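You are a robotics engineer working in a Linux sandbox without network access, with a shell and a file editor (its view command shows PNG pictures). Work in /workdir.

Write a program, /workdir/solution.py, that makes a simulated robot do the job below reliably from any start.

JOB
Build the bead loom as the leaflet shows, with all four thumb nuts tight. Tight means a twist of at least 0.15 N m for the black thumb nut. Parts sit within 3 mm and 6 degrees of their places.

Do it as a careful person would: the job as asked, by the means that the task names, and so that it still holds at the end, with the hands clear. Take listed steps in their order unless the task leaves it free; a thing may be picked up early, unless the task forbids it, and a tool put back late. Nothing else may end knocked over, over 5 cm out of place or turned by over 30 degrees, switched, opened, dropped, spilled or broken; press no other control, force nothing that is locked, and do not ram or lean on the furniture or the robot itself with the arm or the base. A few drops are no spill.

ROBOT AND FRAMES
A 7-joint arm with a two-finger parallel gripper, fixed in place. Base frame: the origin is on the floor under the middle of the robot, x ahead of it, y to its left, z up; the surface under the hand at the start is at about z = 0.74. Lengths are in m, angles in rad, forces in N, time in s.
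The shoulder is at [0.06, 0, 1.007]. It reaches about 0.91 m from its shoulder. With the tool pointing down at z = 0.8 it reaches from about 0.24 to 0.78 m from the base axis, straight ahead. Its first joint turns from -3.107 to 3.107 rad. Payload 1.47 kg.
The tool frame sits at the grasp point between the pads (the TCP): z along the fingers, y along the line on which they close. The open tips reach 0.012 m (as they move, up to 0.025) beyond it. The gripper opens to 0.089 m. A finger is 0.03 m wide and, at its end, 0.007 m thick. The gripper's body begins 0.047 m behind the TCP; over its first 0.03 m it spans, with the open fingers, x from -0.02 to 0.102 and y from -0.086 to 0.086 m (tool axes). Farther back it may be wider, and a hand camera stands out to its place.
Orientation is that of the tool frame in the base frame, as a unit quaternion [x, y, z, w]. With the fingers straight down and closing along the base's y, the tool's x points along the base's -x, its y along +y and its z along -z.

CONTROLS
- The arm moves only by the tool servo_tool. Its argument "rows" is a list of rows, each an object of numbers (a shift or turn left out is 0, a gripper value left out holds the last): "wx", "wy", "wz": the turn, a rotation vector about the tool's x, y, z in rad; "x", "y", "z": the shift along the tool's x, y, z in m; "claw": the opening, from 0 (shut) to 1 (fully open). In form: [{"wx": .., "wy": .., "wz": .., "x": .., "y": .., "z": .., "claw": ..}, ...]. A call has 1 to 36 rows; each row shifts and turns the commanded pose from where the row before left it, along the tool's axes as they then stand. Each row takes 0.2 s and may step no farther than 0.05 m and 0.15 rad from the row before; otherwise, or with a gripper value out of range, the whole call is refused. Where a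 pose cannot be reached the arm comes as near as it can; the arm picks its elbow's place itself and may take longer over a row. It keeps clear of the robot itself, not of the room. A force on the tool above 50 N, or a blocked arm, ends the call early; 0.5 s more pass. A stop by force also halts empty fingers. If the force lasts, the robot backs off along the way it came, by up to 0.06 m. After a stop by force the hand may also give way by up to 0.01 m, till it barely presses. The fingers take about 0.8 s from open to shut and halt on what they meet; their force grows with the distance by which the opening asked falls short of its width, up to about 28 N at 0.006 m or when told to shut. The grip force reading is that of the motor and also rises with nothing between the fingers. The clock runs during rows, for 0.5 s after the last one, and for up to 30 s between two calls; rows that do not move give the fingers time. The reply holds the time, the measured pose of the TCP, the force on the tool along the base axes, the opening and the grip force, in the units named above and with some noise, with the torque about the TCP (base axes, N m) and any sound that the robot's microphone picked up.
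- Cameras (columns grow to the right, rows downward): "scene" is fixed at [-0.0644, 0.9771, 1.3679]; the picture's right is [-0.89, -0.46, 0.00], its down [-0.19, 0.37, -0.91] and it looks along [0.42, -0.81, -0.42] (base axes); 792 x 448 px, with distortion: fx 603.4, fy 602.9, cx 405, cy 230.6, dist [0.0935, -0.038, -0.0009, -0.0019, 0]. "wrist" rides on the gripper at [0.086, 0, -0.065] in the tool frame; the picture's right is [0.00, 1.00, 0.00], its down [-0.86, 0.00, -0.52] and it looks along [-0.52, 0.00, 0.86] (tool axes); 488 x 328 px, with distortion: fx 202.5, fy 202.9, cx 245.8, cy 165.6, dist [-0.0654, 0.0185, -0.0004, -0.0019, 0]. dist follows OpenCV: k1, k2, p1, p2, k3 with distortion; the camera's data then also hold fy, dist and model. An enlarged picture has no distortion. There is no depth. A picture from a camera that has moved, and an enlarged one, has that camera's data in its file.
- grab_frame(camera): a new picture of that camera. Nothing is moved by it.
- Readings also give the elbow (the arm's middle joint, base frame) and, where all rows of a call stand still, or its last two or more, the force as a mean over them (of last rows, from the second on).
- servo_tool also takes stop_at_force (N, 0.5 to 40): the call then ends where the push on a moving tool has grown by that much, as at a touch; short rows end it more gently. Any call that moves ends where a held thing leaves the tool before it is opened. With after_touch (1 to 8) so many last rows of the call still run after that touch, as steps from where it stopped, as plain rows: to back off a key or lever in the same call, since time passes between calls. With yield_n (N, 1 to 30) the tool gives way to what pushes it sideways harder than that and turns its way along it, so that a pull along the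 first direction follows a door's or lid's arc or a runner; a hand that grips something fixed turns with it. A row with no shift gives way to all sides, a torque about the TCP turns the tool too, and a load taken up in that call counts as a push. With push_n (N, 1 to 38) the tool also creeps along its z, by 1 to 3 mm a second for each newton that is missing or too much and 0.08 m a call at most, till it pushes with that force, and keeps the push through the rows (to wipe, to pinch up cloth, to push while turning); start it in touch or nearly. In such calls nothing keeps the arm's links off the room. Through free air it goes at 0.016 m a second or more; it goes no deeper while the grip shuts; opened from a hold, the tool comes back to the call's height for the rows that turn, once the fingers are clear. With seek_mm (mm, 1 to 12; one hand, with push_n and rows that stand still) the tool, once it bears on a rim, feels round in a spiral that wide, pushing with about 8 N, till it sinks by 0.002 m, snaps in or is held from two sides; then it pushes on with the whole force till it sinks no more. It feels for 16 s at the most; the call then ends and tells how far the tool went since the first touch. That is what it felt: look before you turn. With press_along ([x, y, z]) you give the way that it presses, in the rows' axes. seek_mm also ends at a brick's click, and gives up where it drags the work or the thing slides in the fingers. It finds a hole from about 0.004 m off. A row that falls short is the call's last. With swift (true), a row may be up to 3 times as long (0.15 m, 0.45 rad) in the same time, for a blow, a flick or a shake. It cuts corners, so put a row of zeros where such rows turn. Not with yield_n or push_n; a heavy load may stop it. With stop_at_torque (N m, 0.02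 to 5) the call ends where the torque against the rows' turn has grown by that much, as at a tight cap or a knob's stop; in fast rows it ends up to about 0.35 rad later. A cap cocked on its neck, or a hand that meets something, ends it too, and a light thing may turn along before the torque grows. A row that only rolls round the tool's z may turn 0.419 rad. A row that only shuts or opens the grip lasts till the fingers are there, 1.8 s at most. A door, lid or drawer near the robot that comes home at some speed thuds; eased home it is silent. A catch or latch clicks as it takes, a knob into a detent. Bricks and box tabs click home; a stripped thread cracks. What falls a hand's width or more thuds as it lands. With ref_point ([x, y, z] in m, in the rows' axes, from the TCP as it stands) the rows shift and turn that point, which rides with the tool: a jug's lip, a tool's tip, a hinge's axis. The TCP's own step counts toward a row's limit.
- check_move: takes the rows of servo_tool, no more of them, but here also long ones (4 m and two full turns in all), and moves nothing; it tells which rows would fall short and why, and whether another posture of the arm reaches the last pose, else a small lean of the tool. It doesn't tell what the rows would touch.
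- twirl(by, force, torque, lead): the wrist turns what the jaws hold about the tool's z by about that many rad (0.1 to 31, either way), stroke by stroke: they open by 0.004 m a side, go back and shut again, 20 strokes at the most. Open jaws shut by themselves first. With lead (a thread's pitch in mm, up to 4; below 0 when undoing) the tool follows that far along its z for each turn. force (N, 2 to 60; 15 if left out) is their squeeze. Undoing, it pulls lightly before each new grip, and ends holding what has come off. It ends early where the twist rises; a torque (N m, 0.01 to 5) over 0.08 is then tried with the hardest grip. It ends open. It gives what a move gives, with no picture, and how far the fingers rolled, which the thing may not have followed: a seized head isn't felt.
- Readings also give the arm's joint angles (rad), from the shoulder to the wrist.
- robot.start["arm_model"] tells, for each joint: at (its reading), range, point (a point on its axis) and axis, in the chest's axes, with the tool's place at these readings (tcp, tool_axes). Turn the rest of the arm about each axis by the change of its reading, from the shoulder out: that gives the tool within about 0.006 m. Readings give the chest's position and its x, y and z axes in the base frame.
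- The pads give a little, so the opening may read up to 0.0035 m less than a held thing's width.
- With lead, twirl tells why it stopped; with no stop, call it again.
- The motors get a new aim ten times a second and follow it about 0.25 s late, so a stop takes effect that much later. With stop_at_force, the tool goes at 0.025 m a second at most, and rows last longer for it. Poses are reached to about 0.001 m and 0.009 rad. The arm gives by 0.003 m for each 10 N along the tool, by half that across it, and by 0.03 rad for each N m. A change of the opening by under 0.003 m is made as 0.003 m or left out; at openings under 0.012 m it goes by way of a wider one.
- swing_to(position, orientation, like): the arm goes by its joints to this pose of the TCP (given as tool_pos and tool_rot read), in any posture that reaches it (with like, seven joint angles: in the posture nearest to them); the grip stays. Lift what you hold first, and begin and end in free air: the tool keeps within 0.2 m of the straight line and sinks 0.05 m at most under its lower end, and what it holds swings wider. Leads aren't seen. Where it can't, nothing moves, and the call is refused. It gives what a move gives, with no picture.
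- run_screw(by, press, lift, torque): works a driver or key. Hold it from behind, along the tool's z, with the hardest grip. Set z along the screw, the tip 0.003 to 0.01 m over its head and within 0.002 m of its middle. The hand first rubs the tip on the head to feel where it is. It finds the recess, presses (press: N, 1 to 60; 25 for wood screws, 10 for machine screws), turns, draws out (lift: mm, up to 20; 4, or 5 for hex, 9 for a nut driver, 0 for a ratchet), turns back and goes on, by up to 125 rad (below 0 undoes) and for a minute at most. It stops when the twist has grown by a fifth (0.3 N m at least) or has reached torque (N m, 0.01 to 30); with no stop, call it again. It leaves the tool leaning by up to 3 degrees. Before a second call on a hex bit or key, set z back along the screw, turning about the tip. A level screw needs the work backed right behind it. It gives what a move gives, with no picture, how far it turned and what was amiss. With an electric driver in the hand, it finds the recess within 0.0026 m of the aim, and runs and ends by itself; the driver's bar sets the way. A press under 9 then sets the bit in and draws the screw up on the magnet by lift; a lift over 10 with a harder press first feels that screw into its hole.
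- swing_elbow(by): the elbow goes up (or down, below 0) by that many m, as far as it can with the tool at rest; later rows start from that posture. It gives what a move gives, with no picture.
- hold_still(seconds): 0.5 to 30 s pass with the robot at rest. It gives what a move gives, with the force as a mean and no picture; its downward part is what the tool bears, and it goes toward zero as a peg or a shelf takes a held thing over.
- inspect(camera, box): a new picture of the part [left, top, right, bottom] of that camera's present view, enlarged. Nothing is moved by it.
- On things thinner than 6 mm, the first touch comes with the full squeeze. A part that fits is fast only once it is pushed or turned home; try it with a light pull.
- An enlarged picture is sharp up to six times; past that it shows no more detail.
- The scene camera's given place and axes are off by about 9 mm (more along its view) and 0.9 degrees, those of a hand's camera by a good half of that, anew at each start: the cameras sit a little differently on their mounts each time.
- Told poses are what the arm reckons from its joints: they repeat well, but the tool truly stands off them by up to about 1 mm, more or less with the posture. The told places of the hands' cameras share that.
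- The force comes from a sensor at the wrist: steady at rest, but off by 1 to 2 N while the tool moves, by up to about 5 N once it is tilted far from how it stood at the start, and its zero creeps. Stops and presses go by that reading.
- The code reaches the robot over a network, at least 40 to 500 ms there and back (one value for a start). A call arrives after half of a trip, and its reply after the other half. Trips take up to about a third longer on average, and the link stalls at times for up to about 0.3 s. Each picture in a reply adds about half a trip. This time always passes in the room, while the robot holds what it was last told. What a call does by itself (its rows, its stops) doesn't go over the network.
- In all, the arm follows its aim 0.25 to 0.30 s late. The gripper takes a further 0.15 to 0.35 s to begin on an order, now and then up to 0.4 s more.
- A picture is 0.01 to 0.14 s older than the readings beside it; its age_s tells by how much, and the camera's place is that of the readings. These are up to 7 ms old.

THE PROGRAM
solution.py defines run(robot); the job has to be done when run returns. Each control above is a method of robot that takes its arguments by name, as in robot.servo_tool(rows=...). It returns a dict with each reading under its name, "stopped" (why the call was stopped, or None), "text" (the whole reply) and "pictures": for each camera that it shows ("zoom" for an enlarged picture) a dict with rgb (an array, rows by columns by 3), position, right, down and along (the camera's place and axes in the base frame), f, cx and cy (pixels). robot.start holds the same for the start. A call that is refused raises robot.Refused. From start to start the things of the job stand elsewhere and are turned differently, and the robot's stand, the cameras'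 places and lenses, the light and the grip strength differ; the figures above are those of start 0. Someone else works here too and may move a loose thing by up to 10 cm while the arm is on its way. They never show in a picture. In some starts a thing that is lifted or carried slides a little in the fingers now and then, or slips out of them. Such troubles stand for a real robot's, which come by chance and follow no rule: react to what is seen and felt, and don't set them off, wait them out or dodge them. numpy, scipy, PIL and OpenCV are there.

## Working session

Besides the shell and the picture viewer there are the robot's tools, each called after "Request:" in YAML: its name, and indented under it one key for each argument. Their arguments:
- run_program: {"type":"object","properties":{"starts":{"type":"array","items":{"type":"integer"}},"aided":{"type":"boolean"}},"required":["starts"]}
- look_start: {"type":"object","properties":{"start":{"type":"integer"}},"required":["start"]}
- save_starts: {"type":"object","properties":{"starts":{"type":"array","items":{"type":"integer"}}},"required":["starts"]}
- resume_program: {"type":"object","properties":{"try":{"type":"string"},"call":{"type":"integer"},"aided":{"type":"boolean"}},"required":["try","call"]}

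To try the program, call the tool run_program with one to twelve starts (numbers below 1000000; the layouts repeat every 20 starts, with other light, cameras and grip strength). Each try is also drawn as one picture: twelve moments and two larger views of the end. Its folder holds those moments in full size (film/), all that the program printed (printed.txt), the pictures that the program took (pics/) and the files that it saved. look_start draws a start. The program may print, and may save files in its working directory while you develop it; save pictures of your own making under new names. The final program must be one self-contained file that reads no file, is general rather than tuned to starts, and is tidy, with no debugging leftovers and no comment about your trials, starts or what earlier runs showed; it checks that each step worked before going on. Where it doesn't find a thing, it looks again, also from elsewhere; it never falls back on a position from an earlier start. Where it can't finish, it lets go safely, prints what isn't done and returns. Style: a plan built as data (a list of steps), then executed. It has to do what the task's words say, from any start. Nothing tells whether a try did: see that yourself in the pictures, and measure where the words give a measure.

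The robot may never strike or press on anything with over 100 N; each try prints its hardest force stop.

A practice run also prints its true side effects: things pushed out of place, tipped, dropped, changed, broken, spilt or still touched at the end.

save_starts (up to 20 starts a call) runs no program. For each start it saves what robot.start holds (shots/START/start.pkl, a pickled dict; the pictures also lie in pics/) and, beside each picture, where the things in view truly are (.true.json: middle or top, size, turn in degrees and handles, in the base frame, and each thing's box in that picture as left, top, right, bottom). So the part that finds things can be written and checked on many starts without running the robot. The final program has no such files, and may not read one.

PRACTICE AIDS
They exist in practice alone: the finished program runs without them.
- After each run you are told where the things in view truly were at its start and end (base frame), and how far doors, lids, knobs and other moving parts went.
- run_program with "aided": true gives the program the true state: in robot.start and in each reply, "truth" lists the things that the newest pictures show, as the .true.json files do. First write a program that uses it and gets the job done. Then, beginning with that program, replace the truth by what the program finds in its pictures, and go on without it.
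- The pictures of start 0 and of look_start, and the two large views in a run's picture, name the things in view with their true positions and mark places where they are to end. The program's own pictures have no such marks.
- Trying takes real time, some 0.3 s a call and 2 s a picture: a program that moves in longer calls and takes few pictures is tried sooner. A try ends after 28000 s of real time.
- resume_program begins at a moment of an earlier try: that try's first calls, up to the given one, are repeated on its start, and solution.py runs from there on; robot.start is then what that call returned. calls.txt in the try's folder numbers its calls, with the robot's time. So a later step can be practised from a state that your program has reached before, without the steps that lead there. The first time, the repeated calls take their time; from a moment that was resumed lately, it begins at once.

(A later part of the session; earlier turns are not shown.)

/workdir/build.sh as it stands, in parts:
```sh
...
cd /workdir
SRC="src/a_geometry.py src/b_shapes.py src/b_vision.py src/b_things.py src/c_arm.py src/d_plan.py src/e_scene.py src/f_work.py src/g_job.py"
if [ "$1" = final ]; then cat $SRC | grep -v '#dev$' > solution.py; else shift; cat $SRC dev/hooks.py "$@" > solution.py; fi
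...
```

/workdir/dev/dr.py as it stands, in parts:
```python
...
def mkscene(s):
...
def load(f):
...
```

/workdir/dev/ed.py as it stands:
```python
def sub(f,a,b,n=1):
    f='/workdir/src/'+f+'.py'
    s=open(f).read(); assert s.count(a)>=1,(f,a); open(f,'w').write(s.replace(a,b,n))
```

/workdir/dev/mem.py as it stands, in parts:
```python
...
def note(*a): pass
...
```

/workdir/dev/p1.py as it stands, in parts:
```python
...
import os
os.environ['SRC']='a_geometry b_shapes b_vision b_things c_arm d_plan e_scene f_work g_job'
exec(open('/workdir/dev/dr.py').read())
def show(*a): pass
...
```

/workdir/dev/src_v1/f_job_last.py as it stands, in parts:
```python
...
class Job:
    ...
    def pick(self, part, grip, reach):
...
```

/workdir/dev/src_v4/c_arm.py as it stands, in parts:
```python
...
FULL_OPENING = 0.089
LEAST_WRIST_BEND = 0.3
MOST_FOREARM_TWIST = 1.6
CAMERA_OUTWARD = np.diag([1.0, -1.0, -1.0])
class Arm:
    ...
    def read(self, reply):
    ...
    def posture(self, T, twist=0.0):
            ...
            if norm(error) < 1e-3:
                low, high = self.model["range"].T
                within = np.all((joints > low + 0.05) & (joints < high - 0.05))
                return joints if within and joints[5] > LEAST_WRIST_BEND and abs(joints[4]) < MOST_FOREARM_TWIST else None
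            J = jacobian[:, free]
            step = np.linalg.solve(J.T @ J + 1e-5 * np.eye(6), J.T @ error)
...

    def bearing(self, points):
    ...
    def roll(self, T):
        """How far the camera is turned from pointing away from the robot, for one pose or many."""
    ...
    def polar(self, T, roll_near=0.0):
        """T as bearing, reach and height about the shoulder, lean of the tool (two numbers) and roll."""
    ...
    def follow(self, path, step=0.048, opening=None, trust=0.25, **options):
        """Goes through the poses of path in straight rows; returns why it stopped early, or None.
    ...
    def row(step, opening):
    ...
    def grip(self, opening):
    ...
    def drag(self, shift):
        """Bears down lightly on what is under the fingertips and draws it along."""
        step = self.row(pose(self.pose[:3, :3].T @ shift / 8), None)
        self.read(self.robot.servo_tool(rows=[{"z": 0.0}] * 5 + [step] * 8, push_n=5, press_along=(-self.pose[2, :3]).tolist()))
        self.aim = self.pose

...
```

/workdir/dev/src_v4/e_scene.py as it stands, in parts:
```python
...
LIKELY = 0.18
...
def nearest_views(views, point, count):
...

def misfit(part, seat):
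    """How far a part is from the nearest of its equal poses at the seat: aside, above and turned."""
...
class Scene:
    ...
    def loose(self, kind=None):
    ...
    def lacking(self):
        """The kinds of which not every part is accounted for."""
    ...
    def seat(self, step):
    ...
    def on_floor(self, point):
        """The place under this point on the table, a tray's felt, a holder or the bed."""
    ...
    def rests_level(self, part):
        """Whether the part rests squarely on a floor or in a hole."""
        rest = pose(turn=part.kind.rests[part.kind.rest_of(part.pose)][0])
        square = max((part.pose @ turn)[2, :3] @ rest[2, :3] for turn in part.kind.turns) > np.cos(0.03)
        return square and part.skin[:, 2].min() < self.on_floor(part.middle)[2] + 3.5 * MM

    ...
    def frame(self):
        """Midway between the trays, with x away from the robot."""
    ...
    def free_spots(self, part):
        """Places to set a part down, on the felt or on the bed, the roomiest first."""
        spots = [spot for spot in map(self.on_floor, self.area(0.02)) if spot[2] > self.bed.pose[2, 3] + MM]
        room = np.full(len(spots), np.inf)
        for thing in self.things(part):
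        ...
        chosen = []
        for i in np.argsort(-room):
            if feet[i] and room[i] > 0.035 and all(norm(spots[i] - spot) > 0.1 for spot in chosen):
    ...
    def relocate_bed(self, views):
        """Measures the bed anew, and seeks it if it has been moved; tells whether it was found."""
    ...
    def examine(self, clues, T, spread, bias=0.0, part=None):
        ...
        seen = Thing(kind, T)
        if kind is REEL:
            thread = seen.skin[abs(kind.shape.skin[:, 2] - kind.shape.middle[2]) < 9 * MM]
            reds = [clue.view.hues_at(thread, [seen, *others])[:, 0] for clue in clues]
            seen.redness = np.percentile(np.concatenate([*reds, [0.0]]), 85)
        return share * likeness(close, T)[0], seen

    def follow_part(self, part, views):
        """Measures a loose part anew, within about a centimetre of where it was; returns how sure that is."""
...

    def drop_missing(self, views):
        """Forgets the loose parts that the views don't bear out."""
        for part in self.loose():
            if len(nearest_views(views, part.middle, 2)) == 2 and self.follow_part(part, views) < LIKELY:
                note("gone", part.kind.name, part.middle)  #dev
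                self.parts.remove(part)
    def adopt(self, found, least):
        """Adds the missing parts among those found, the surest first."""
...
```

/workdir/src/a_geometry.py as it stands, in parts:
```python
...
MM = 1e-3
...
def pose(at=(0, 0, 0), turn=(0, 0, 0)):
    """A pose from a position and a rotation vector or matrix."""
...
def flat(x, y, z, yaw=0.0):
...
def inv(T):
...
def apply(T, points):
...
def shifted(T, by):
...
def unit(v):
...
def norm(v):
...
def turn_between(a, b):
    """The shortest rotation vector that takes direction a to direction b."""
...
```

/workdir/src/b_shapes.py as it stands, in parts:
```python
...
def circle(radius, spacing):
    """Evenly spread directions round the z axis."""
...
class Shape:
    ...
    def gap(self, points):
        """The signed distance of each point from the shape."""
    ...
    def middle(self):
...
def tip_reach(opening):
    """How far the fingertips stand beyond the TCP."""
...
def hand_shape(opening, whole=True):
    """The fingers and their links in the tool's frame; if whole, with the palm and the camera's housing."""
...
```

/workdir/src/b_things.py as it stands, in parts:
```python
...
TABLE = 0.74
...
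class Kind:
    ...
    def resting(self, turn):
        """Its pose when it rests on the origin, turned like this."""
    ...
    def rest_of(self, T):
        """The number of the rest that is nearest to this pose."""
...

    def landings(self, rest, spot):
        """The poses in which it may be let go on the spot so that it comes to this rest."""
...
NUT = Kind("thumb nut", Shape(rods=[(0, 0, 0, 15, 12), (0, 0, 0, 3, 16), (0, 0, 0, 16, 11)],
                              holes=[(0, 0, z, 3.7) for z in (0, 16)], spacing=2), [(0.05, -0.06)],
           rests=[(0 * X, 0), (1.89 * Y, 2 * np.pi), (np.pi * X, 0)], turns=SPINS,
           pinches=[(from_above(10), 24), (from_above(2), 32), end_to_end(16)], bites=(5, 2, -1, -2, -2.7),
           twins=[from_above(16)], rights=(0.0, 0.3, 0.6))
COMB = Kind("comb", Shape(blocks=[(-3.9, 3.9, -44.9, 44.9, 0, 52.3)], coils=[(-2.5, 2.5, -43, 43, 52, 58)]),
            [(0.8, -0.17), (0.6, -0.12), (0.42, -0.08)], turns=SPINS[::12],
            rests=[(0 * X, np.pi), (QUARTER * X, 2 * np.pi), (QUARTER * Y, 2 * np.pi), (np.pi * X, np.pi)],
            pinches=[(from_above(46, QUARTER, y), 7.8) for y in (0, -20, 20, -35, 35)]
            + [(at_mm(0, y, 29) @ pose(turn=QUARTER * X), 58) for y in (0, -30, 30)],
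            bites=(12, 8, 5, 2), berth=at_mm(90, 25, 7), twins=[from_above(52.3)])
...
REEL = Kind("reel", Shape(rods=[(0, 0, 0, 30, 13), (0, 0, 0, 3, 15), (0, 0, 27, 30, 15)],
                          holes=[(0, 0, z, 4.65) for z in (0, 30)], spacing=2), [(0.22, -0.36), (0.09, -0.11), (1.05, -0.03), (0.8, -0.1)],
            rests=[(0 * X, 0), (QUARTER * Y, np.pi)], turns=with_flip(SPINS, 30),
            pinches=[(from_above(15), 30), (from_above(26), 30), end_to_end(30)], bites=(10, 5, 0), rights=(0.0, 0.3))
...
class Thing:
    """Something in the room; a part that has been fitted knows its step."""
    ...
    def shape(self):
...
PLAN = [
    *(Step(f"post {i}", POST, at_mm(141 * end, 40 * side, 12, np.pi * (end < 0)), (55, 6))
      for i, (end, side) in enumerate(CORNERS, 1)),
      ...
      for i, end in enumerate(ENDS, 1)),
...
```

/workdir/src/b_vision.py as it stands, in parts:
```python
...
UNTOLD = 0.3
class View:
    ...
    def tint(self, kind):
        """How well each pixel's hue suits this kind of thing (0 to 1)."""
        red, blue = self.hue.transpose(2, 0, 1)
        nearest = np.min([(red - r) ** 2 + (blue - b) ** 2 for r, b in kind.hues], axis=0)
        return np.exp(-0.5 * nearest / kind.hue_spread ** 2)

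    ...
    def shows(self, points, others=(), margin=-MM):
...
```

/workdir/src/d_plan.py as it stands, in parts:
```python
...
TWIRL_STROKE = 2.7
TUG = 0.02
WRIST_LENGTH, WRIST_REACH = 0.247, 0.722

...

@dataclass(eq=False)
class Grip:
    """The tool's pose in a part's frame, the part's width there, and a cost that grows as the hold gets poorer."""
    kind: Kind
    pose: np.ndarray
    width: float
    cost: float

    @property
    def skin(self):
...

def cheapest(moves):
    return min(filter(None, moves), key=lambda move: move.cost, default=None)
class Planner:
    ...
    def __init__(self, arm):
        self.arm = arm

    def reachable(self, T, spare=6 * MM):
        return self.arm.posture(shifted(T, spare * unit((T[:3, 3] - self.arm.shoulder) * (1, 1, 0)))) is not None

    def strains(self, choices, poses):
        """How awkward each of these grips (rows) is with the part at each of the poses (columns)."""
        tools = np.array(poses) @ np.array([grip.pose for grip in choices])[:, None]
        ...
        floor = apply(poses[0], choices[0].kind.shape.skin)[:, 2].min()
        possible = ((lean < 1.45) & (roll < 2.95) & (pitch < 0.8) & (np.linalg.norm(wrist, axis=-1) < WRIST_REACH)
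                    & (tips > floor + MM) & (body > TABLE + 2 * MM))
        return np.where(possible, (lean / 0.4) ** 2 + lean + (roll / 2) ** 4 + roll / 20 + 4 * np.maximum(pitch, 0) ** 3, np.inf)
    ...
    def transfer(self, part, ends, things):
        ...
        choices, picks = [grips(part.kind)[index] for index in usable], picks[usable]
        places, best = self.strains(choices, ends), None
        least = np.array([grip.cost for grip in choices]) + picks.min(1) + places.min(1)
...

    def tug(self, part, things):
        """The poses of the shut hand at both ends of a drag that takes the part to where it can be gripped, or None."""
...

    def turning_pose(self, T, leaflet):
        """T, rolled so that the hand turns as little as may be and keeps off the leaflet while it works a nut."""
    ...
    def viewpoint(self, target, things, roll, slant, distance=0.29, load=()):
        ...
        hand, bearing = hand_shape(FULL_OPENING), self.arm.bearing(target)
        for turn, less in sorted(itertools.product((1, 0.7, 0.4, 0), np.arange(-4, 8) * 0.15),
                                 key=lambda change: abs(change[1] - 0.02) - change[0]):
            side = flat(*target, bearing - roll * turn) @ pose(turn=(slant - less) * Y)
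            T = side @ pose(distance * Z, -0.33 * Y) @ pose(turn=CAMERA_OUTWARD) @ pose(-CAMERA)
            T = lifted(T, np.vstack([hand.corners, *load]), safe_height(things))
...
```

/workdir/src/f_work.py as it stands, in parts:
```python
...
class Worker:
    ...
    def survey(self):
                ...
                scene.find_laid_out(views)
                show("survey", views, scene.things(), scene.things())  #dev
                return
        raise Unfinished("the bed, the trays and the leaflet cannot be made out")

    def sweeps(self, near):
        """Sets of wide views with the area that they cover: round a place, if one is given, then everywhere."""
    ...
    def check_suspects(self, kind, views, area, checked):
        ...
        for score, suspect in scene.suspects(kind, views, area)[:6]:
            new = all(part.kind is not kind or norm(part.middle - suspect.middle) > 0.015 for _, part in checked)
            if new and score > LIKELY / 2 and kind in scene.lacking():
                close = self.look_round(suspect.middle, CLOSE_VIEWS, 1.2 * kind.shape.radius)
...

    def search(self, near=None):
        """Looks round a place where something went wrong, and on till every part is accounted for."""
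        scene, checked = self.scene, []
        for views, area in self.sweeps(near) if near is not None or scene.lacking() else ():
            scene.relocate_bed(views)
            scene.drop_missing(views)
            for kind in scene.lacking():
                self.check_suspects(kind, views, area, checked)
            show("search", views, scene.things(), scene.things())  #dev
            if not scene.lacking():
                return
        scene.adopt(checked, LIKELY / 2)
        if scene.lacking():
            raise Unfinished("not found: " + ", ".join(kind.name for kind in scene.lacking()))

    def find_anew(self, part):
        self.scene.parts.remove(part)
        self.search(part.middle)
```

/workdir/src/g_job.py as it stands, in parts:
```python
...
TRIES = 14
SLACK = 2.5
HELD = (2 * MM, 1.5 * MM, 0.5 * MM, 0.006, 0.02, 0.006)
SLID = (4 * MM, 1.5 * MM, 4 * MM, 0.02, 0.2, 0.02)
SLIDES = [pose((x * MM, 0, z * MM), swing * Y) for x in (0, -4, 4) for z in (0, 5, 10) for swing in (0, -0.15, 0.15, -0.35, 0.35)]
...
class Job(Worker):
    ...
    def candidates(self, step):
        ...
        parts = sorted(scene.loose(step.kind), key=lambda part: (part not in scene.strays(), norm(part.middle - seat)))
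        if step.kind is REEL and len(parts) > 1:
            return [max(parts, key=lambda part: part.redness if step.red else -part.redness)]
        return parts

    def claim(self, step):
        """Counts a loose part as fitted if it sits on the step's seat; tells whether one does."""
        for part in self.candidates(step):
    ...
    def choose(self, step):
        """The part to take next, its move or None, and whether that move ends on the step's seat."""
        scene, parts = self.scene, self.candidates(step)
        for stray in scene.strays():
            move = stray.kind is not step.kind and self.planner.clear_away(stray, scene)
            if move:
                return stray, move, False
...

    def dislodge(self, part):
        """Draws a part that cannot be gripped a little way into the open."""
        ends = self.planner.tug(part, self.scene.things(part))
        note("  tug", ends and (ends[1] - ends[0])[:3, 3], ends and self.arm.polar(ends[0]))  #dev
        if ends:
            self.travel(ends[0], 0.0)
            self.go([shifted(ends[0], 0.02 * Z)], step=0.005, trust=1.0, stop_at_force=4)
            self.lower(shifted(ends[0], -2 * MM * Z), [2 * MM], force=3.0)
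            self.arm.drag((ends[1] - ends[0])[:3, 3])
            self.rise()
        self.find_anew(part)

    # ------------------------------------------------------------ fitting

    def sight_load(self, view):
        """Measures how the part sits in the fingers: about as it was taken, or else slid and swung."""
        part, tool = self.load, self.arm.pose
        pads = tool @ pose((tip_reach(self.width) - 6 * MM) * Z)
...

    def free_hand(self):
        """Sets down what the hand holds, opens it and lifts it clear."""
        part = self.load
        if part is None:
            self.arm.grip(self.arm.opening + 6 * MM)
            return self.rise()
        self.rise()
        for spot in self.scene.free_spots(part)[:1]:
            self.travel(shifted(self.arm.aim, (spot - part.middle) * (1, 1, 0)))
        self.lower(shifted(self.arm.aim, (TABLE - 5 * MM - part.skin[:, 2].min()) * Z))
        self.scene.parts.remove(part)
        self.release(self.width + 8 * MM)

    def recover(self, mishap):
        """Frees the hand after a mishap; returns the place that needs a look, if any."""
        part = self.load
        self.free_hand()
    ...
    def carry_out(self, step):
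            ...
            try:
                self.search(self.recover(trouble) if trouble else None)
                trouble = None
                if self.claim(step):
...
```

```bash
cd /workdir; cat > /tmp/e4.py <<'E'
exec(open('dev/ed.py').read())
import re
# reach
sub('c_arm','''LEAST_WRIST_BEND = 0.3
''','''LEAST_ELBOW_BEND, LEAST_WRIST_BEND = 0.5, 0.3
''')
sub('c_arm','''                low, high = self.model["range"].T
                within = np.all((joints > low + 0.05) & (joints < high - 0.05))
                return joints if within and joints[5] > LEAST_WRIST_BEND and abs(joints[4]) < MOST_FOREARM_TWIST else None
''','''                low, high = self.model["range"].T
                within = np.all((joints > low + 0.05) & (joints < high - 0.05)) and abs(joints[4]) < MOST_FOREARM_TWIST
                return joints if within and joints[3] > LEAST_ELBOW_BEND and joints[5] > LEAST_WRIST_BEND else None
''')
sub('d_plan','WRIST_LENGTH, WRIST_REACH = 0.247, 0.722','WRIST_LENGTH, WRIST_REACH = 0.247, 0.708')
sub('d_plan','''    def strains(self, choices, poses):
        """How awkward each of these grips (rows) is with the part at each of the poses (columns)."""''',
'''    def strains(self, choices, poses, spare=0.0):
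        """How awkward each grip (rows) is with the part at each pose (columns), with so much reach to spare."""''')
sub('d_plan','''(np.linalg.norm(wrist, axis=-1) < WRIST_REACH)
''','''(np.linalg.norm(wrist, axis=-1) < WRIST_REACH - spare)
''')
sub('d_plan','''places, best = self.strains(choices, ends), None''','''places, best = self.strains(choices, ends, spare=0.03), None''')
# viewpoint
sub('d_plan','''        for turn, less in sorted(itertools.product((1, 0.7, 0.4, 0), np.arange(-4, 8) * 0.15),
                                 key=lambda change: abs(change[1] - 0.02) - change[0]):
            side = flat(*target, bearing - roll * turn) @ pose(turn=(slant - less) * Y)
''','''        changes = itertools.product((1, 0.7, 0.4, 0), np.arange(-2, 4) * 0.15, np.arange(7) * 0.15)
        for turn, less, nearer in sorted(changes, key=lambda change: 1.5 * abs(change[1] - 0.02) + change[2] - change[0]):
            side = flat(*target, bearing) @ pose(turn=-nearer * Y) @ flat(0, 0, 0, -roll * turn) @ pose(turn=(slant - less) * Y)
''')
# glare
sub('b_vision','''        """How well each pixel's hue suits this kind of thing (0 to 1)."""''','''        """How well each pixel's hue suits this kind of thing (0 to 1); glare tells nothing against it."""''')
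sub('b_vision','''        return np.exp(-0.5 * nearest / kind.hue_spread ** 2)''','''        return np.maximum(np.exp(-0.5 * nearest / kind.hue_spread ** 2), UNTOLD * (self.rgb[..., 1] > 240))''')
# search
sub('f_work','''            new = all(part.kind is not kind or norm(part.middle - suspect.middle) > 0.015 for _, part in checked)
''','''            known = scene.parts + [part for _, part in checked]
            new = all(part.kind is not kind or norm(part.middle - suspect.middle) > 0.015 for part in known)
''')
sub('f_work','''    def search(self, near=None):
        """Looks round a place where something went wrong, and on till every part is accounted for."""
        scene, checked = self.scene, []
        for views, area in self.sweeps(near) if near is not None or scene.lacking() else ():
            scene.relocate_bed(views)
            scene.drop_missing(views)
            for kind in scene.lacking():
                self.check_suspects(kind, views, area, checked)
            show("search", views, scene.things(), scene.things())  #dev
            if not scene.lacking():
                return
        scene.adopt(checked, LIKELY / 2)
        if scene.lacking():
            raise Unfinished("not found: " + ", ".join(kind.name for kind in scene.lacking()))

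    def find_anew(self, part):
        self.scene.parts.remove(part)
        self.search(part.middle)
''','''    def search(self, wanted, near=None):
        """Looks round a place where something went wrong, and on till all parts of the wanted kind are known."""
        scene, checked = self.scene, []
        for views, area in self.sweeps(near) if near is not None or wanted in scene.lacking() else ():
            scene.relocate_bed(views)
            scene.drop_missing(views, area)
            for kind in scene.lacking():
                self.check_suspects(kind, views, area, checked)
            show("search", views, scene.things(), scene.things())  #dev
            if wanted not in scene.lacking():
                return
        if not scene.loose(wanted):
            scene.adopt([(score, part) for score, part in checked if part.kind is wanted], LIKELY / 2)

    def find_anew(self, part):
        self.scene.parts.remove(part)
        self.search(part.kind, part.middle)
''')
sub('e_scene','''    def drop_missing(self, views):
        """Forgets the loose parts that the views don't bear out."""
        for part in self.loose():
            if len(nearest_views(views, part.middle, 2)) == 2 and self.follow_part(part, views) < LIKELY:
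''','''    def drop_missing(self, views, area):
        """Forgets the loose parts in the area that the views don't bear out."""
        for part in self.loose():
            within = np.linalg.norm((area - part.middle)[:, :2], axis=1).min(initial=1.0) < 0.01
            if within and len(nearest_views(views, part.middle, 2)) == 2 and self.follow_part(part, views) < LIKELY:
''')
sub('g_job','''                self.search(self.recover(trouble) if trouble else None)
''','''                self.search(step.kind, self.recover(trouble) if trouble else None)
''')
sub('g_job','''        scene, parts = self.scene, self.candidates(step)
        for stray''','''        scene, parts = self.scene, self.candidates(step)
        if not parts:
            raise Unfinished(f"the {step.kind.name} cannot be found")
        for stray''')
sub('g_job','''        if step.kind is REEL and len(parts) > 1:
            return [max(parts, key=lambda part: part.redness if step.red else -part.redness)]
        return parts
''','''        if step.kind is REEL and len(parts) > 1:
            return [max(parts, key=lambda part: part.redness if step.red else -part.redness)]
        if step.kind is REEL and REEL in scene.lacking():
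            return [part for part in parts if (part.redness > RED) == step.red]
        return parts
''')
sub('g_job','''SLACK = 2.5
''','''SLACK = 2.5
RED = 0.4
''')
# freeing the hand
s=open('src/g_job.py').read()
a=s.index('    def free_hand(self):');b=s.index('    def recover(self, mishap):')
s=s[:a]+'''    def free_hand(self):
        """Sets down what the hand holds, as gently as it can, opens it and lifts it clear."""
        part = self.load
        with contextlib.suppress(Mishap):
            if part:
                self.rise()
                for spot in self.scene.free_spots(part)[:1]:
                    self.travel(shifted(self.arm.aim, (spot - part.middle) * (1, 1, 0)))
        with contextlib.suppress(Mishap):
            if self.load:
                self.lower(shifted(self.arm.aim, (TABLE - 5 * MM - part.skin[:, 2].min()) * Z))
                self.scene.parts.remove(part)
        with contextlib.suppress(Mishap):
            self.release(self.arm.opening + 8 * MM)

'''+s[b:]
a=s.index('    def dislodge(self, part):');b=s.index('    # ------------------------------------------------------------ fitting')
s=s[:a]+'''    def dislodge(self, part):
        """Pushes or draws a part that cannot be gripped a little way into the open."""
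        tug = self.planner.tug(part, self.scene.things(part))
        note("  tug", tug and tug.shift, tug and tug.on_top, tug and self.arm.polar(tug.start))  #dev
        if tug:
            self.travel(tug.start, 0.0)
            self.go([shifted(tug.start, 0.02 * Z)], step=0.005, trust=1.0, stop_at_force=4)
            if self.lower(shifted(tug.start, -2 * MM * Z * tug.on_top), [2 * MM], force=3.0):
                self.arm.drag(tug.shift)
            else:
                self.arm.follow([shifted(tug.start, tug.shift)], step=0.003, stop_at_force=8)
                self.arm.follow([shifted(self.arm.aim, -3 * MM * unit(tug.shift))])
            note("  tugged", (self.arm.pose - tug.start)[:3, 3] / MM)  #dev
            self.rise()
        self.find_anew(part)

'''+s[b:]
open('src/g_job.py','w').write(s)
sub('c_arm','''        step = self.row(pose(self.pose[:3, :3].T @ shift / 8), None)
        self.read(self.robot.servo_tool(rows=[{"z": 0.0}] * 5 + [step] * 8, push_n=5, press_along=(-self.pose[2, :3]).tolist()))
''','''        count = round(norm(shift) / (2.5 * MM))
        rows = [{"z": 0.0}] * 5 + [self.row(pose(self.pose[:3, :3].T @ shift / count), None)] * count
        self.read(self.robot.servo_tool(rows=rows, push_n=5, press_along=(-self.pose[2, :3]).tolist()))
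''')
s=open('src/d_plan.py').read()
a=s.index('    def tug(self, part, things):');b=s.index('    def turning_pose(')
s=s[:a]+'''    def touches(self, part, way):
        """Places for the shut fingertips, behind the part and then on top of it, from which to move it this way."""
        offsets = part.skin - part.middle
        line = offsets[abs(offsets @ np.cross(Z, way)) < 8 * MM]
        rear = line[line @ way < (line @ way).min() + 5 * MM]
        for height in (rear[:, 2].min() + 1.5 * MM, rear[:, 2].max() - 3.5 * MM):
            for back in (0.01, 0.014, 0.019):
                yield part.middle + ((rear @ way).min() - back) * way + height * Z, False
        for ahead in (0.0, 0.02, -0.02):
            for over in offsets[np.linalg.norm((offsets - ahead * way)[:, :2], axis=1) < 5 * MM][:, 2:].T:
                if len(over):
                    yield part.middle + ahead * way + over.max() * Z, True

    def tug(self, part, things):
        """A push or a drag, not tried before, that takes the part toward a place where it can be gripped, or None."""
        def hindrance(shift):
            moved = Thing(part.kind, shifted(part.pose, shift))
            sunk = sum(np.mean(thing.shape.gap(apply(inv(thing.pose), part.skin + shift * share)) < -MM)
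                       for thing in things for share in (0.25, 0.5, 0.75, 1.0))
            tried = sum(norm(place - part.middle) < 6 * MM and way @ unit(shift) > 0.8 for place, way in self.tugged)
            move = sunk < 0.05 and not tried and self.transfer(moved, [moved.pose], things)
            distance = norm(moved.middle - self.arm.shoulder) + norm(shift)
            return 200 * sunk + 20 * tried + (move.cost if move else 30) + 100 * distance

        hand = hand_shape(0.0)
        for shift in sorted(np.vstack([length * circle(1, 0.5) for length in TUGS]), key=hindrance)[:12]:
            way = unit(shift)
            turns = [flat(0, 0, 0, self.arm.bearing(part.middle)) @ pose(turn=lean) @ flat(0, 0, 0, roll)
                     @ pose(turn=CAMERA_OUTWARD) for lean in LEANS for roll in np.linspace(-2.6, 2.6, 14)]
            for tip, on_top in self.touches(part, way):
                for turn in sorted(turns, key=lambda T: 8 * T[2, 2] - abs(way @ T[:3, 1])):
                    start = pose(tip) @ turn @ pose(-tip_reach(0.0) * Z)
                    path = [shifted(start, shift * share) for share in (0, 1, 0.5)]
                    if (all(clearance(hand, T, things) > LEAST_GAP for T in path)
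                            and (on_top or clearance(hand, start, [part]) > LEAST_GAP)
                            and all(self.reachable(shifted(T, 0.07 * Z), 0) and self.reachable(T) for T in path[:2])):
                        self.tugged.append((part.middle, way))
                        return Tug(start, shift, on_top)
        return None

'''+s[b:]
open('src/d_plan.py','w').write(s)
sub('d_plan','''TUG = 0.02
''','''TUGS = (0.02, 0.04, 0.06)
LEANS = [0 * Y, -0.25 * Y, -0.5 * Y, 0.3 * Y, 0.3 * X, -0.3 * X]
''')
sub('d_plan','''def cheapest(moves):''','''@dataclass(eq=False)
class Tug:
    """Where the shut hand begins, how far it goes, and whether it bears on the part's top rather than its side."""
    start: np.ndarray
    shift: np.ndarray
    on_top: bool


def cheapest(moves):''')
sub('d_plan','''        self.arm = arm

    def reachable''','''        self.arm = arm
        self.tugged = []

    def reachable''')
sub('d_plan','''            for over in offsets[np.linalg.norm((offsets - ahead * way)[:, :2], axis=1) < 5 * MM][:, 2:].T:
                if len(over):
                    yield part.middle + ahead * way + over.max() * Z, True
''','''            under = offsets[np.linalg.norm((offsets - ahead * way)[:, :2], axis=1) < 5 * MM]
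            if len(under):
                yield part.middle + ahead * way + under[:, 2].max() * Z, True
''')
E
python /tmp/e4.py; grep -h "adopt reel" runs/01[4-7]*/log.txt | awk '{print $NF}' | sort -n | tr '\n' ' ' | cut -c1-1200; sed -n 30,50p dev/p1.py; cat dev/p2.py | head -30
```

```text
0.13 0.14 0.154 0.16 0.188 0.191 0.191 0.197 0.201 0.21 0.211 0.213 0.213 0.217 0.22 0.222 0.225 0.226 0.229 0.232 0.232 0.233 0.233 0.235 0.237 0.238 0.241 0.241 0.242 0.243 0.243 0.245 0.245 0.254 0.264 0.269 0.269 0.334 0.366 0.369 0.384 0.401 0.404 0.416 0.455 0.466 0.473 0.481 0.501 0.507 0.528 0.532 0.535 0.538 0.539 0.547 0.555 0.583 0.596 0.599 0.606 0.606 0.623 0.65 0.663 0.673 0.678 0.753 0.802 
            e=j.planner.tug(part,sc.things(part))
            if not e: out.append('r%d NONE'%r);break
            sh=(e[1]-e[0])[:3,3];out.append('tug %s %s'%(np.round(sc.frame()[:3,:3].T@sh/MM),np.round(j.arm.polar(e[0])[3:],1)));part.pose=shifted(part.pose,sh*(.5 if part.kind is PIN else 1));continue
        a,b=(np.degrees(np.arccos(-(T@m.grip.pose)[2,2])) for T in (m.pick.pose,m.place.pose))
        out.append('r%d w%.0f %.1f/%.1f/%.1f %.0f>%.0f'%(r,m.grip.width/MM,m.grip.cost,m.pick.cost,m.place.cost,a,b))
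        if final: break
        part.pose=m.place.pose if part.kind.rest_of(m.place.pose) or part.kind not in (NUT,REEL) else pose(m.place.pose[:3,3])@part.kind.resting(0*X)
    else: out.append('LOOP')
    print(i,part.kind.name[:5],where,' | '.join(out),'%.0fs'%(time.time()-t),flush=True)
if __name__=='__main__' and 'p1' in sys.argv[0]:
    with Pool(2) as p: p.map(one,DROPS,1)
exec(open('/workdir/dev/dr.py').read())
FOUND=pickle.load(open('/workdir/dev/dropfound.pkl','rb'));ims=[];lab=[]
for f in DROPS:
    i=f.split('start')[1][:2]+'.'+f[-6:-4]
    if i in sys.argv:
        d=load(f);p=Thing(KN[d['kind']],FOUND[i]);sc=d['scene']
        print(i,p.middle,'r',norm(p.middle[:2]-(.06,0)),'frame',apply(inv(sc.frame()),p.middle),'leaflet',apply(inv(sc.leaflet.pose),p.middle),'up',p.pose[2,:3])
        for v in (d['views'][1:2]+d['close'][1:2]): ims.append(overlay(v,[p],1,sc.things()));lab.append(i)
montage(ims,'/workdir/pics/c.png',4,lab)
```

```bash
cd /workdir; cat > /tmp/e5.py <<'E'
exec(open('dev/ed.py').read())
sub('e_scene','''        if kind is REEL:
            thread = seen.skin[abs(kind.shape.skin[:, 2] - kind.shape.middle[2]) < 9 * MM]
            reds = [clue.view.hues_at(thread, [seen, *others])[:, 0] for clue in clues]
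            seen.redness = np.percentile(np.concatenate([*reds, [0.0]]), 85)
        return share * likeness(close, T)[0], seen
''','''        if kind is REEL:
            seen.redness = redness(seen, [clue.view for clue in clues], others)
        return share * likeness(close, T)[0], seen
''')
sub('e_scene','''def misfit(part, seat):''','''def redness(reel, views, others):
    """How red the views show a reel's thread."""
    thread = reel.skin[abs(reel.shape.skin[:, 2] - reel.shape.middle[2]) < 9 * MM]
    return np.percentile(np.concatenate([view.hues_at(thread, [reel, *others])[:, 0] for view in views] + [[0.0]]), 85)


def misfit(part, seat):''')
sub('f_work','''                show("survey", views, scene.things(), scene.things())  #dev
                return
''','''                show("survey", views, scene.things(), scene.things())  #dev
                return self.tell_reels_apart()
''')
sub('f_work','''    def sweeps(self, near):''','''    def tell_reels_apart(self):
        """Looks at each reel from the side, where its thread shows."""
        for reel in self.scene.loose(REEL):
            views = self.look_at(reel.middle, 1.0, 0.7, 2 * reel.shape.radius)
            note("  red", reel.redness, redness(reel, views, self.scene.things(reel)))  #dev
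            reel.redness = max(reel.redness, redness(reel, views, self.scene.things(reel)))

    def sweeps(self, near):''')
E
python /tmp/e5.py; cat > dev/p4.py <<'E'
# planner chains from saved states: python dev/p4.py runs/DIR/sNNNNN.pkl ...
import os
os.environ['SRC']='a_geometry b_shapes b_vision b_things c_arm d_plan e_scene f_work g_job'
exec(open('/workdir/dev/dr.py').read())
def show(*a): pass
from multiprocessing import Pool
class R:
    class Refused(Exception): pass
    def __init__(s,k): s.start=pickle.load(open(f'/workdir/shots/{k}/start.pkl','rb'))
def setup(f):
    d=pickle.load(open(f,'rb'));j=Job(R(int(f.split('start')[1].split('/')[0])%20));j.scene=mkscene(d['state'])
    return j,next(s for s in PLAN if s.name==d['step'])
def chain(j,step,name):
    sc=j.scene;t=time.time();out=[]
    for n in range(8):
        part,m,final=j.choose(step)
        r=part.kind.rest_of(part.pose)
        if m is None:
            e=j.planner.tug(part,sc.things(part))
            if not e: out.append('r%d NONE'%r);break
            out.append('%s %s %s'%('drag' if e.on_top else 'push',np.round(sc.frame()[:3,:3].T@e.shift/MM)[:2],np.round(j.arm.polar(e.start)[3:],1)));part.pose=shifted(part.pose,e.shift);continue
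        a,b=(np.degrees(np.arccos(-(T@m.grip.pose)[2,2])) for T in (m.pick.pose,m.place.pose))
        out.append('%s r%d w%.0f %.1f/%.1f/%.1f %.0f>%.0f'%(part.kind.name[:3],r,m.grip.width/MM,m.grip.cost,m.pick.cost,m.place.cost,a,b))
        if final: break
        part.pose=m.place.pose if part.kind.rest_of(m.place.pose) or part.kind not in (NUT,REEL) else pose(m.place.pose[:3,3])@part.kind.resting(0*X)
    else: out.append('LOOP')
    print(name,step.name,' | '.join(out),'%.0fs'%(time.time()-t),flush=True)
def one(f): chain(*setup(f),f.split('start')[1][:-4])
if __name__=='__main__' and 'p4' in sys.argv[0]:
    with Pool(2) as p: p.map(one,sys.argv[1:],1)
E
export OMP_NUM_THREADS=1 OPENBLAS_NUM_THREADS=1; for s in 78 80 83 89; do ls runs/017_start$s/s*.pkl | sed 's/.*\/s0//; s/.pkl//' | tr '\n' ' '; echo; done
```

```text
0063 0155 0194 0235 0277 0313 0355 0398 0445 0635 0690 0779 0859 0907 0972 1020 1070 1120 1180 1250 1332 1393 1403 1440 1482 1532 1569 1615 
0064 0158 0214 0277 0345 0387 0438 0477 0535 0583 0611 0656 0701 0747 0787 0835 1024 1086 1137 1189 1239 1286 1341 1398 1451 1505 1558 1597 1660 1725 1766 1811 
0349 0388 0427 0467 0528 0570 0608 0660 0702 0746 0938 1298 1336 1401 1431 1498 1560 1619 1688 1748 1810 1844 2161 2313 2356 2382 2407 2433 2459 2486 2522 2578 2659 2718 
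0067 0173 0257 0318 0364 0426 0497 0570 0621 0670 0714 0762 0815 0906 0979 1195 1277 1335 1415 1476 1535 1596 1656 1689 1721 1863 1913 1954 2080 2121 2162 
```

```bash
cd /workdir; export OMP_NUM_THREADS=1 OPENBLAS_NUM_THREADS=1; R=runs/017_start; python dev/p4.py ${R}78/s00907.pkl ${R}78/s00972.pkl ${R}78/s01332.pkl ${R}80/s00583.pkl ${R}80/s01137.pkl ${R}83/s01431.pkl ${R}83/s01748.pkl ${R}83/s02356.pkl ${R}89/s01335.pkl ${R}89/s01476.pkl 2>&1 | cut -c1-420
```

```text
78/s00907 comb 2 com r1 w8 0.9/13.8/0.4 80>10 3s
78/s01332 comb 2 com r1 w8 0.9/13.8/0.4 80>10 1s
78/s00972 comb 2 push [-43.  42.] [ 0.3  0.  -0.2] | com r2 w8 0.8/7.7/0.0 59>0 8s
80/s00583 roller 2 drag [-35. -19.] [ 0.  -0.  -1.8] | rol r0 w21 1.3/0.0/0.0 0>0 6s
80/s01137 comb 2 push [-35.  19.] [-0.3 -0.   2.1] | com r2 w58 1.5/0.0/1.1 1>0 | com r2 w58 2.2/2.0/13.7 10>80 | com r1 w8 0.5/8.9/3.9 50>40 23s
83/s01431 comb 2 drag [25. 31.] [-0.  -0.2  0.6] | com r2 w58 2.2/2.8/8.7 22>60 | push [-19.   6.] [ 0. -0.  1.] | push [-19.   6.] [ 0. -0.  1.] | push [-14.  14.] [ 0.  -0.   1.8] | push [  1. -20.] [ 0.  -0.   0.2] | push [ 4. 20.] [ 0.  -0.   0.2] | push [ 17. -10.] [ 0.  -0.  -1.4] | LOOP 105s
83/s02356 pin 2 r1 NONE 4s
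89/s01335 comb 2 push [-43.  42.] [ 0.  -0.   1.7] | com r2 w58 2.2/3.5/15.4 27>80 | com r1 w58 0.7/0.3/0.0 0>0 | com r1 w8 1.6/11.0/1.1 70>20 10s
83/s01748 comb 2 push [36. 16.] [ 0.  -0.2 -1.9] | com r2 w58 1.4/1.7/8.3 22>60 | push [-19.   6.] [ 0.  -0.  -1.8] | push [-19.   6.] [ 0.  -0.  -1.8] | push [-6. 19.] [ 0.  -0.  -0.2] | push [  1. -20.] [ 0.  -0.  -0.2] | push [12. 16.] [ 0.  -0.  -0.2] | push [-19.   6.] [ 0.  -0.   1.4] | LOOP 107s
89/s01476 comb 2 push [-14.  14.] [ 0.  -0.  -0.3] | drag [-6. 19.] [ 0.  -0.   0.2] | push [  2. -20.] [ 0.  -0.  -2.1] | push [ 17. -10.] [ 0.  -0.   2.7] | drag [ 3. 20.] [ 0.  -0.   0.6] | push [-15. -13.] [ 0. -0.  1.] | drag [12. 16.] [ 0. -0.  1.] | drag [-19.   6.] [ 0.  -0.   2.2] | LOOP 9s
```

```bash
cd /workdir; cat > /tmp/e6.py <<'E'
exec(open('dev/ed.py').read())
sub('b_things','''    def landings(self, rest, spot):''','''    def levelled(self, T):
        """The pose, resting on the origin, into which it would settle from T on a flat floor."""
        up = pose(turn=self.rests[self.rest_of(T)][0])[2, :3]
        turn = max(((T @ turn)[:3, :3] for turn in self.turns), key=lambda turn: turn[2] @ up)
        return self.resting(pose(turn=turn_between(turn @ up, Z))[:3, :3] @ turn)

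    def landings(self, rest, spot):''')
sub('d_plan','''    def tug(self, part, things):
        """A push or a drag, not tried before, that takes the part toward a place where it can be gripped, or None."""
        def hindrance(shift):
            moved = Thing(part.kind, shifted(part.pose, shift))
            sunk = sum(np.mean(thing.shape.gap(apply(inv(thing.pose), part.skin + shift * share)) < -MM)
                       for thing in things for share in (0.25, 0.5, 0.75, 1.0))
            tried = sum(norm(place - part.middle) < 6 * MM and way @ unit(shift) > 0.8 for place, way in self.tugged)
            move = sunk < 0.05 and not tried and self.transfer(moved, [moved.pose], things)
            distance = norm(moved.middle - self.arm.shoulder) + norm(shift)
            return 200 * sunk + 20 * tried + (move.cost if move else 30) + 100 * distance

        hand = hand_shape(0.0)
''','''    def tug(self, part, scene):
        """A push or a drag, not tried before, that takes the part toward a place where it can be gripped, or None."""
        def sunk(points):
            return sum(np.mean(thing.shape.gap(apply(inv(thing.pose), points)) < -MM) for thing in things)

        def hindrance(shift):
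            fallen = Thing(part.kind, pose(scene.on_floor(part.middle + shift)) @ part.kind.levelled(part.pose))
            moved = Thing(part.kind, shifted(part.pose, shift)) if sunk(fallen.skin) else fallen
            blocked = sum(sunk(part.skin + shift * share) for share in (0.25, 0.5, 0.75, 1.0))
            tried = sum(norm(place - part.middle) < 6 * MM and way @ unit(shift) > 0.8 for place, way in self.tugged)
            move = blocked < 0.05 and not tried and self.transfer(moved, [moved.pose], things)
            distance = norm(moved.middle - self.arm.shoulder) + norm(shift)
            return 200 * blocked + 20 * tried + (move.cost if move else 30) + 100 * distance

        hand, things = hand_shape(0.0), scene.things(part)
''')
sub('g_job','self.planner.tug(part, self.scene.things(part))','self.planner.tug(part, self.scene)')
sub('e_scene','''        rest = pose(turn=part.kind.rests[part.kind.rest_of(part.pose)][0])
        square = max((part.pose @ turn)[2, :3] @ rest[2, :3] for turn in part.kind.turns) > np.cos(0.03)
        return square''','''        square = misfit(part, part.kind.levelled(part.pose))[2] < 0.03
        return square''')
E
python /tmp/e6.py; sed -i 's/j.planner.tug(part,sc.things(part))/j.planner.tug(part,sc)/' dev/p4.py dev/p1.py
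cat > /tmp/t.py <<'E'
exec(open('/workdir/dev/p4.py').read().replace("'p4' in","'zz' in"))
j,step=setup('/workdir/runs/017_start83/s01748.pkl');sc=j.scene
part=j.candidates(step)[0];P=j.planner;things=sc.things(part);seat=sc.seat(step)
print('seat',seat[:3,3],norm(seat[:2,3]-(.06,0)),[np.round(apply(inv(sc.frame()),s),3) for s in sc.free_spots(part)],[round(norm(s[:2]-(.06,0)),2) for s in sc.free_spots(part)])
for spot in sc.free_spots(part)[:6]:
    o=[]
    for T in COMB.landings(1,spot):
        m=P.transfer(Thing(COMB,T),[seat],things)
        o.append('%.0f'%m.cost if m else '-')
    print(spot,o)
E
export OMP_NUM_THREADS=1 OPENBLAS_NUM_THREADS=1; python /tmp/t.py
```

```text
seat [0.538 0.398 0.747] 0.622351987451636 [array([ 0.057, -0.   ,  0.018]), array([0.029, 0.283, 0.005]), array([-0.071, -0.297,  0.005]), array([-0.042,  0.354,  0.005])] [0.63, 0.67, 0.57, 0.65]
[0.489 0.458 0.757] ['-', '-', '-', '-', '-', '-', '-', '-', '-', '-', '-', '-']
[0.269 0.638 0.744] ['-', '-', '-', '-', '-', '-', '-', '-', '-', '-', '-', '-']
[0.609 0.158 0.744] ['-', '-', '-', '-', '-', '-', '-', '-', '-', '-', '-', '-']
[0.169 0.638 0.744] ['-', '-', '-', '-', '-', '-', '-', '-', '-', '-', '-', '-']
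```

```bash
cd /workdir; cat > /tmp/e7.py <<'E'
exec(open('dev/ed.py').read())
sub('e_scene','''        """Places to set a part down, on the felt or on the bed, the roomiest first."""
        spots = [spot for spot in map(self.on_floor, self.area(0.02)) if spot[2] > self.bed.pose[2, 3] + MM]
''','''        """Places to set a part down, the roomiest and nearest first; the bare table is not for what may roll."""
        back, lowest = inv(self.frame()), self.bed.pose[2, 3] + (MM if len(part.shape.rods) else -MM)
        spots = [spot for spot in map(self.on_floor, self.area(0.02)) if spot[2] > lowest and apply(back, spot)[0] > -0.11]
''')
sub('e_scene','''        for i in np.argsort(-room):''','''        for i in np.argsort(abs(np.linalg.norm(np.array(spots)[:, :2], axis=1) - 0.5) / 5 - np.minimum(room, 0.09)):''')
E
python /tmp/e7.py; export OMP_NUM_THREADS=1 OPENBLAS_NUM_THREADS=1; python /tmp/t.py;  R=runs/017_start; python dev/p4.py ${R}78/s00972.pkl ${R}78/s01180.pkl  ${R}80/s01137.pkl ${R}83/s01431.pkl ${R}89/s01335.pkl ${R}89/s01476.pkl 2>&1 | cut -c1-420
```

```text
seat [0.538 0.398 0.747] 0.622351987451636 [array([-0.099, -0.071, -0.   ]), array([-0.099,  0.043, -0.   ]), array([ 0.028, -0.   ,  0.018]), array([-0.099,  0.156, -0.   ]), array([-0.085, -0.17 , -0.   ]), array([-0.071, -0.297,  0.005]), array([0.   , 0.283, 0.005]), array([ 0.184, -0.269, -0.   ]), array([ 0.184,  0.24 , -0.   ]), array([ 0.184,  0.353, -0.   ])] [0.47, 0.48, 0.6, 0.5, 0.51, 0.57, 0.65, 0.79, 0.8, 0.84]
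[0.429 0.298 0.739] ['-', '-', '-', '-', '-', '-', '-', '-', '-', '-', '-', '-']
[0.349 0.378 0.739] ['-', '-', '-', '-', '-', '-', '-', '-', '-', '-', '-', '-']
[0.469 0.438 0.757] ['-', '-', '-', '-', '-', '-', '-', '-', '-', '-', '-', '-']
[0.269 0.458 0.739] ['-', '-', '-', '-', '-', '-', '-', '-', '-', '-', '-', '-']
[0.509 0.238 0.739] ['-', '-', '-', '-', '-', '-', '-', '-', '-', '-', '-', '-']
[0.609 0.158 0.744] ['-', '-', '-', '-', '-', '-', '-', '-', '-', '-', '-', '-']
78/s00972 comb 2 push [-19.   6.] [-0.3  0.   1. ] | com r2 w8 1.5/10.6/0.4 59>10 7s
80/s01137 comb 2 push [-35.  19.] [-0.3 -0.   2.1] | com r2 w58 1.5/0.0/1.3 1>0 | com r2 w58 2.2/2.2/13.7 10>80 | com r1 w8 0.5/9.1/3.9 50>40 18s
78/s01180 comb 2 com r2 w58 2.2/2.3/13.7 10>80 | com r1 w58 0.7/0.1/0.0 0>0 | com r1 w8 1.4/11.0/1.1 70>20 29s
89/s01335 comb 2 push [-29.  28.] [ 0.  -0.   1.7] | com r2 w58 1.8/4.3/14.8 27>80 | com r1 w8 0.5/0.0/0.2 0>0 | com r1 w8 1.2/11.7/1.1 70>20 14s
89/s01476 comb 2 drag [-6. 19.] [ 0.  -0.   0.2] | drag [-6. 19.] [ 0.  -0.   0.2] | push [  2. -20.] [ 0.  -0.  -2.1] | push [ 17. -10.] [ 0.  -0.   2.7] | push [-14.  14.] [ 0.  -0.  -0.3] | drag [12. 16.] [ 0. -0.  1.] | push [-15. -13.] [ 0. -0.  1.] | push [ 17. -10.] [ 0.  -0.   2.7] | LOOP 19s
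83/s01431 comb 2 drag [25. 31.] [-0.  -0.2  0.6] | com r2 w58 2.2/2.8/8.1 22>60 | push [-20.  -4.] [ 0.  -0.  -1.8] | push [-20.  -4.] [ 0.  -0.  -1.8] | push [-20.  -4.] [ 0.  -0.  -1.8] | push [-20.  -4.] [ 0.  -0.  -1.8] | push [-20.  -4.] [ 0.  -0.  -1.8] | push [-20.  -4.] [ 0.  -0.  -1.8] | LOOP 169s
```

```bash
cd /workdir && ls && wc -l src/* && cat build.sh && cat /tmp/t.py
```

```text
build.sh
dev
pics
runs
shots
solution.py
src
start0
    66 src/a_geometry.py
   150 src/b_shapes.py
   190 src/b_things.py
   258 src/b_vision.py
   153 src/c_arm.py
   288 src/d_plan.py
   347 src/e_scene.py
   202 src/f_work.py
   335 src/g_job.py
  1989 total
#!/bin/bash
# build.sh [dev|final] [extra files]
cd /workdir
SRC="src/a_geometry.py src/b_shapes.py src/b_vision.py src/b_things.py src/c_arm.py src/d_plan.py src/e_scene.py src/f_work.py src/g_job.py"
if [ "$1" = final ]; then cat $SRC | grep -v '#dev$' > solution.py; else shift; cat $SRC dev/hooks.py "$@" > solution.py; fi
python -c "compile(open('/workdir/solution.py').read(),'s','exec')" && wc -l solution.py
exec(open('/workdir/dev/p4.py').read().replace("'p4' in","'zz' in"))
j,step=setup('/workdir/runs/017_start83/s01748.pkl');sc=j.scene
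part=j.candidates(step)[0];P=j.planner;things=sc.things(part);seat=sc.seat(step)
print('seat',seat[:3,3],norm(seat[:2,3]-(.06,0)),[np.round(apply(inv(sc.frame()),s),3) for s in sc.free_spots(part)],[round(norm(s[:2]-(.06,0)),2) for s in sc.free_spots(part)])
for spot in sc.free_spots(part)[:6]:
    o=[]
    for T in COMB.landings(1,spot):
        m=P.transfer(Thing(COMB,T),[seat],things)
        o.append('%.0f'%m.cost if m else '-')
    print(spot,o)
```

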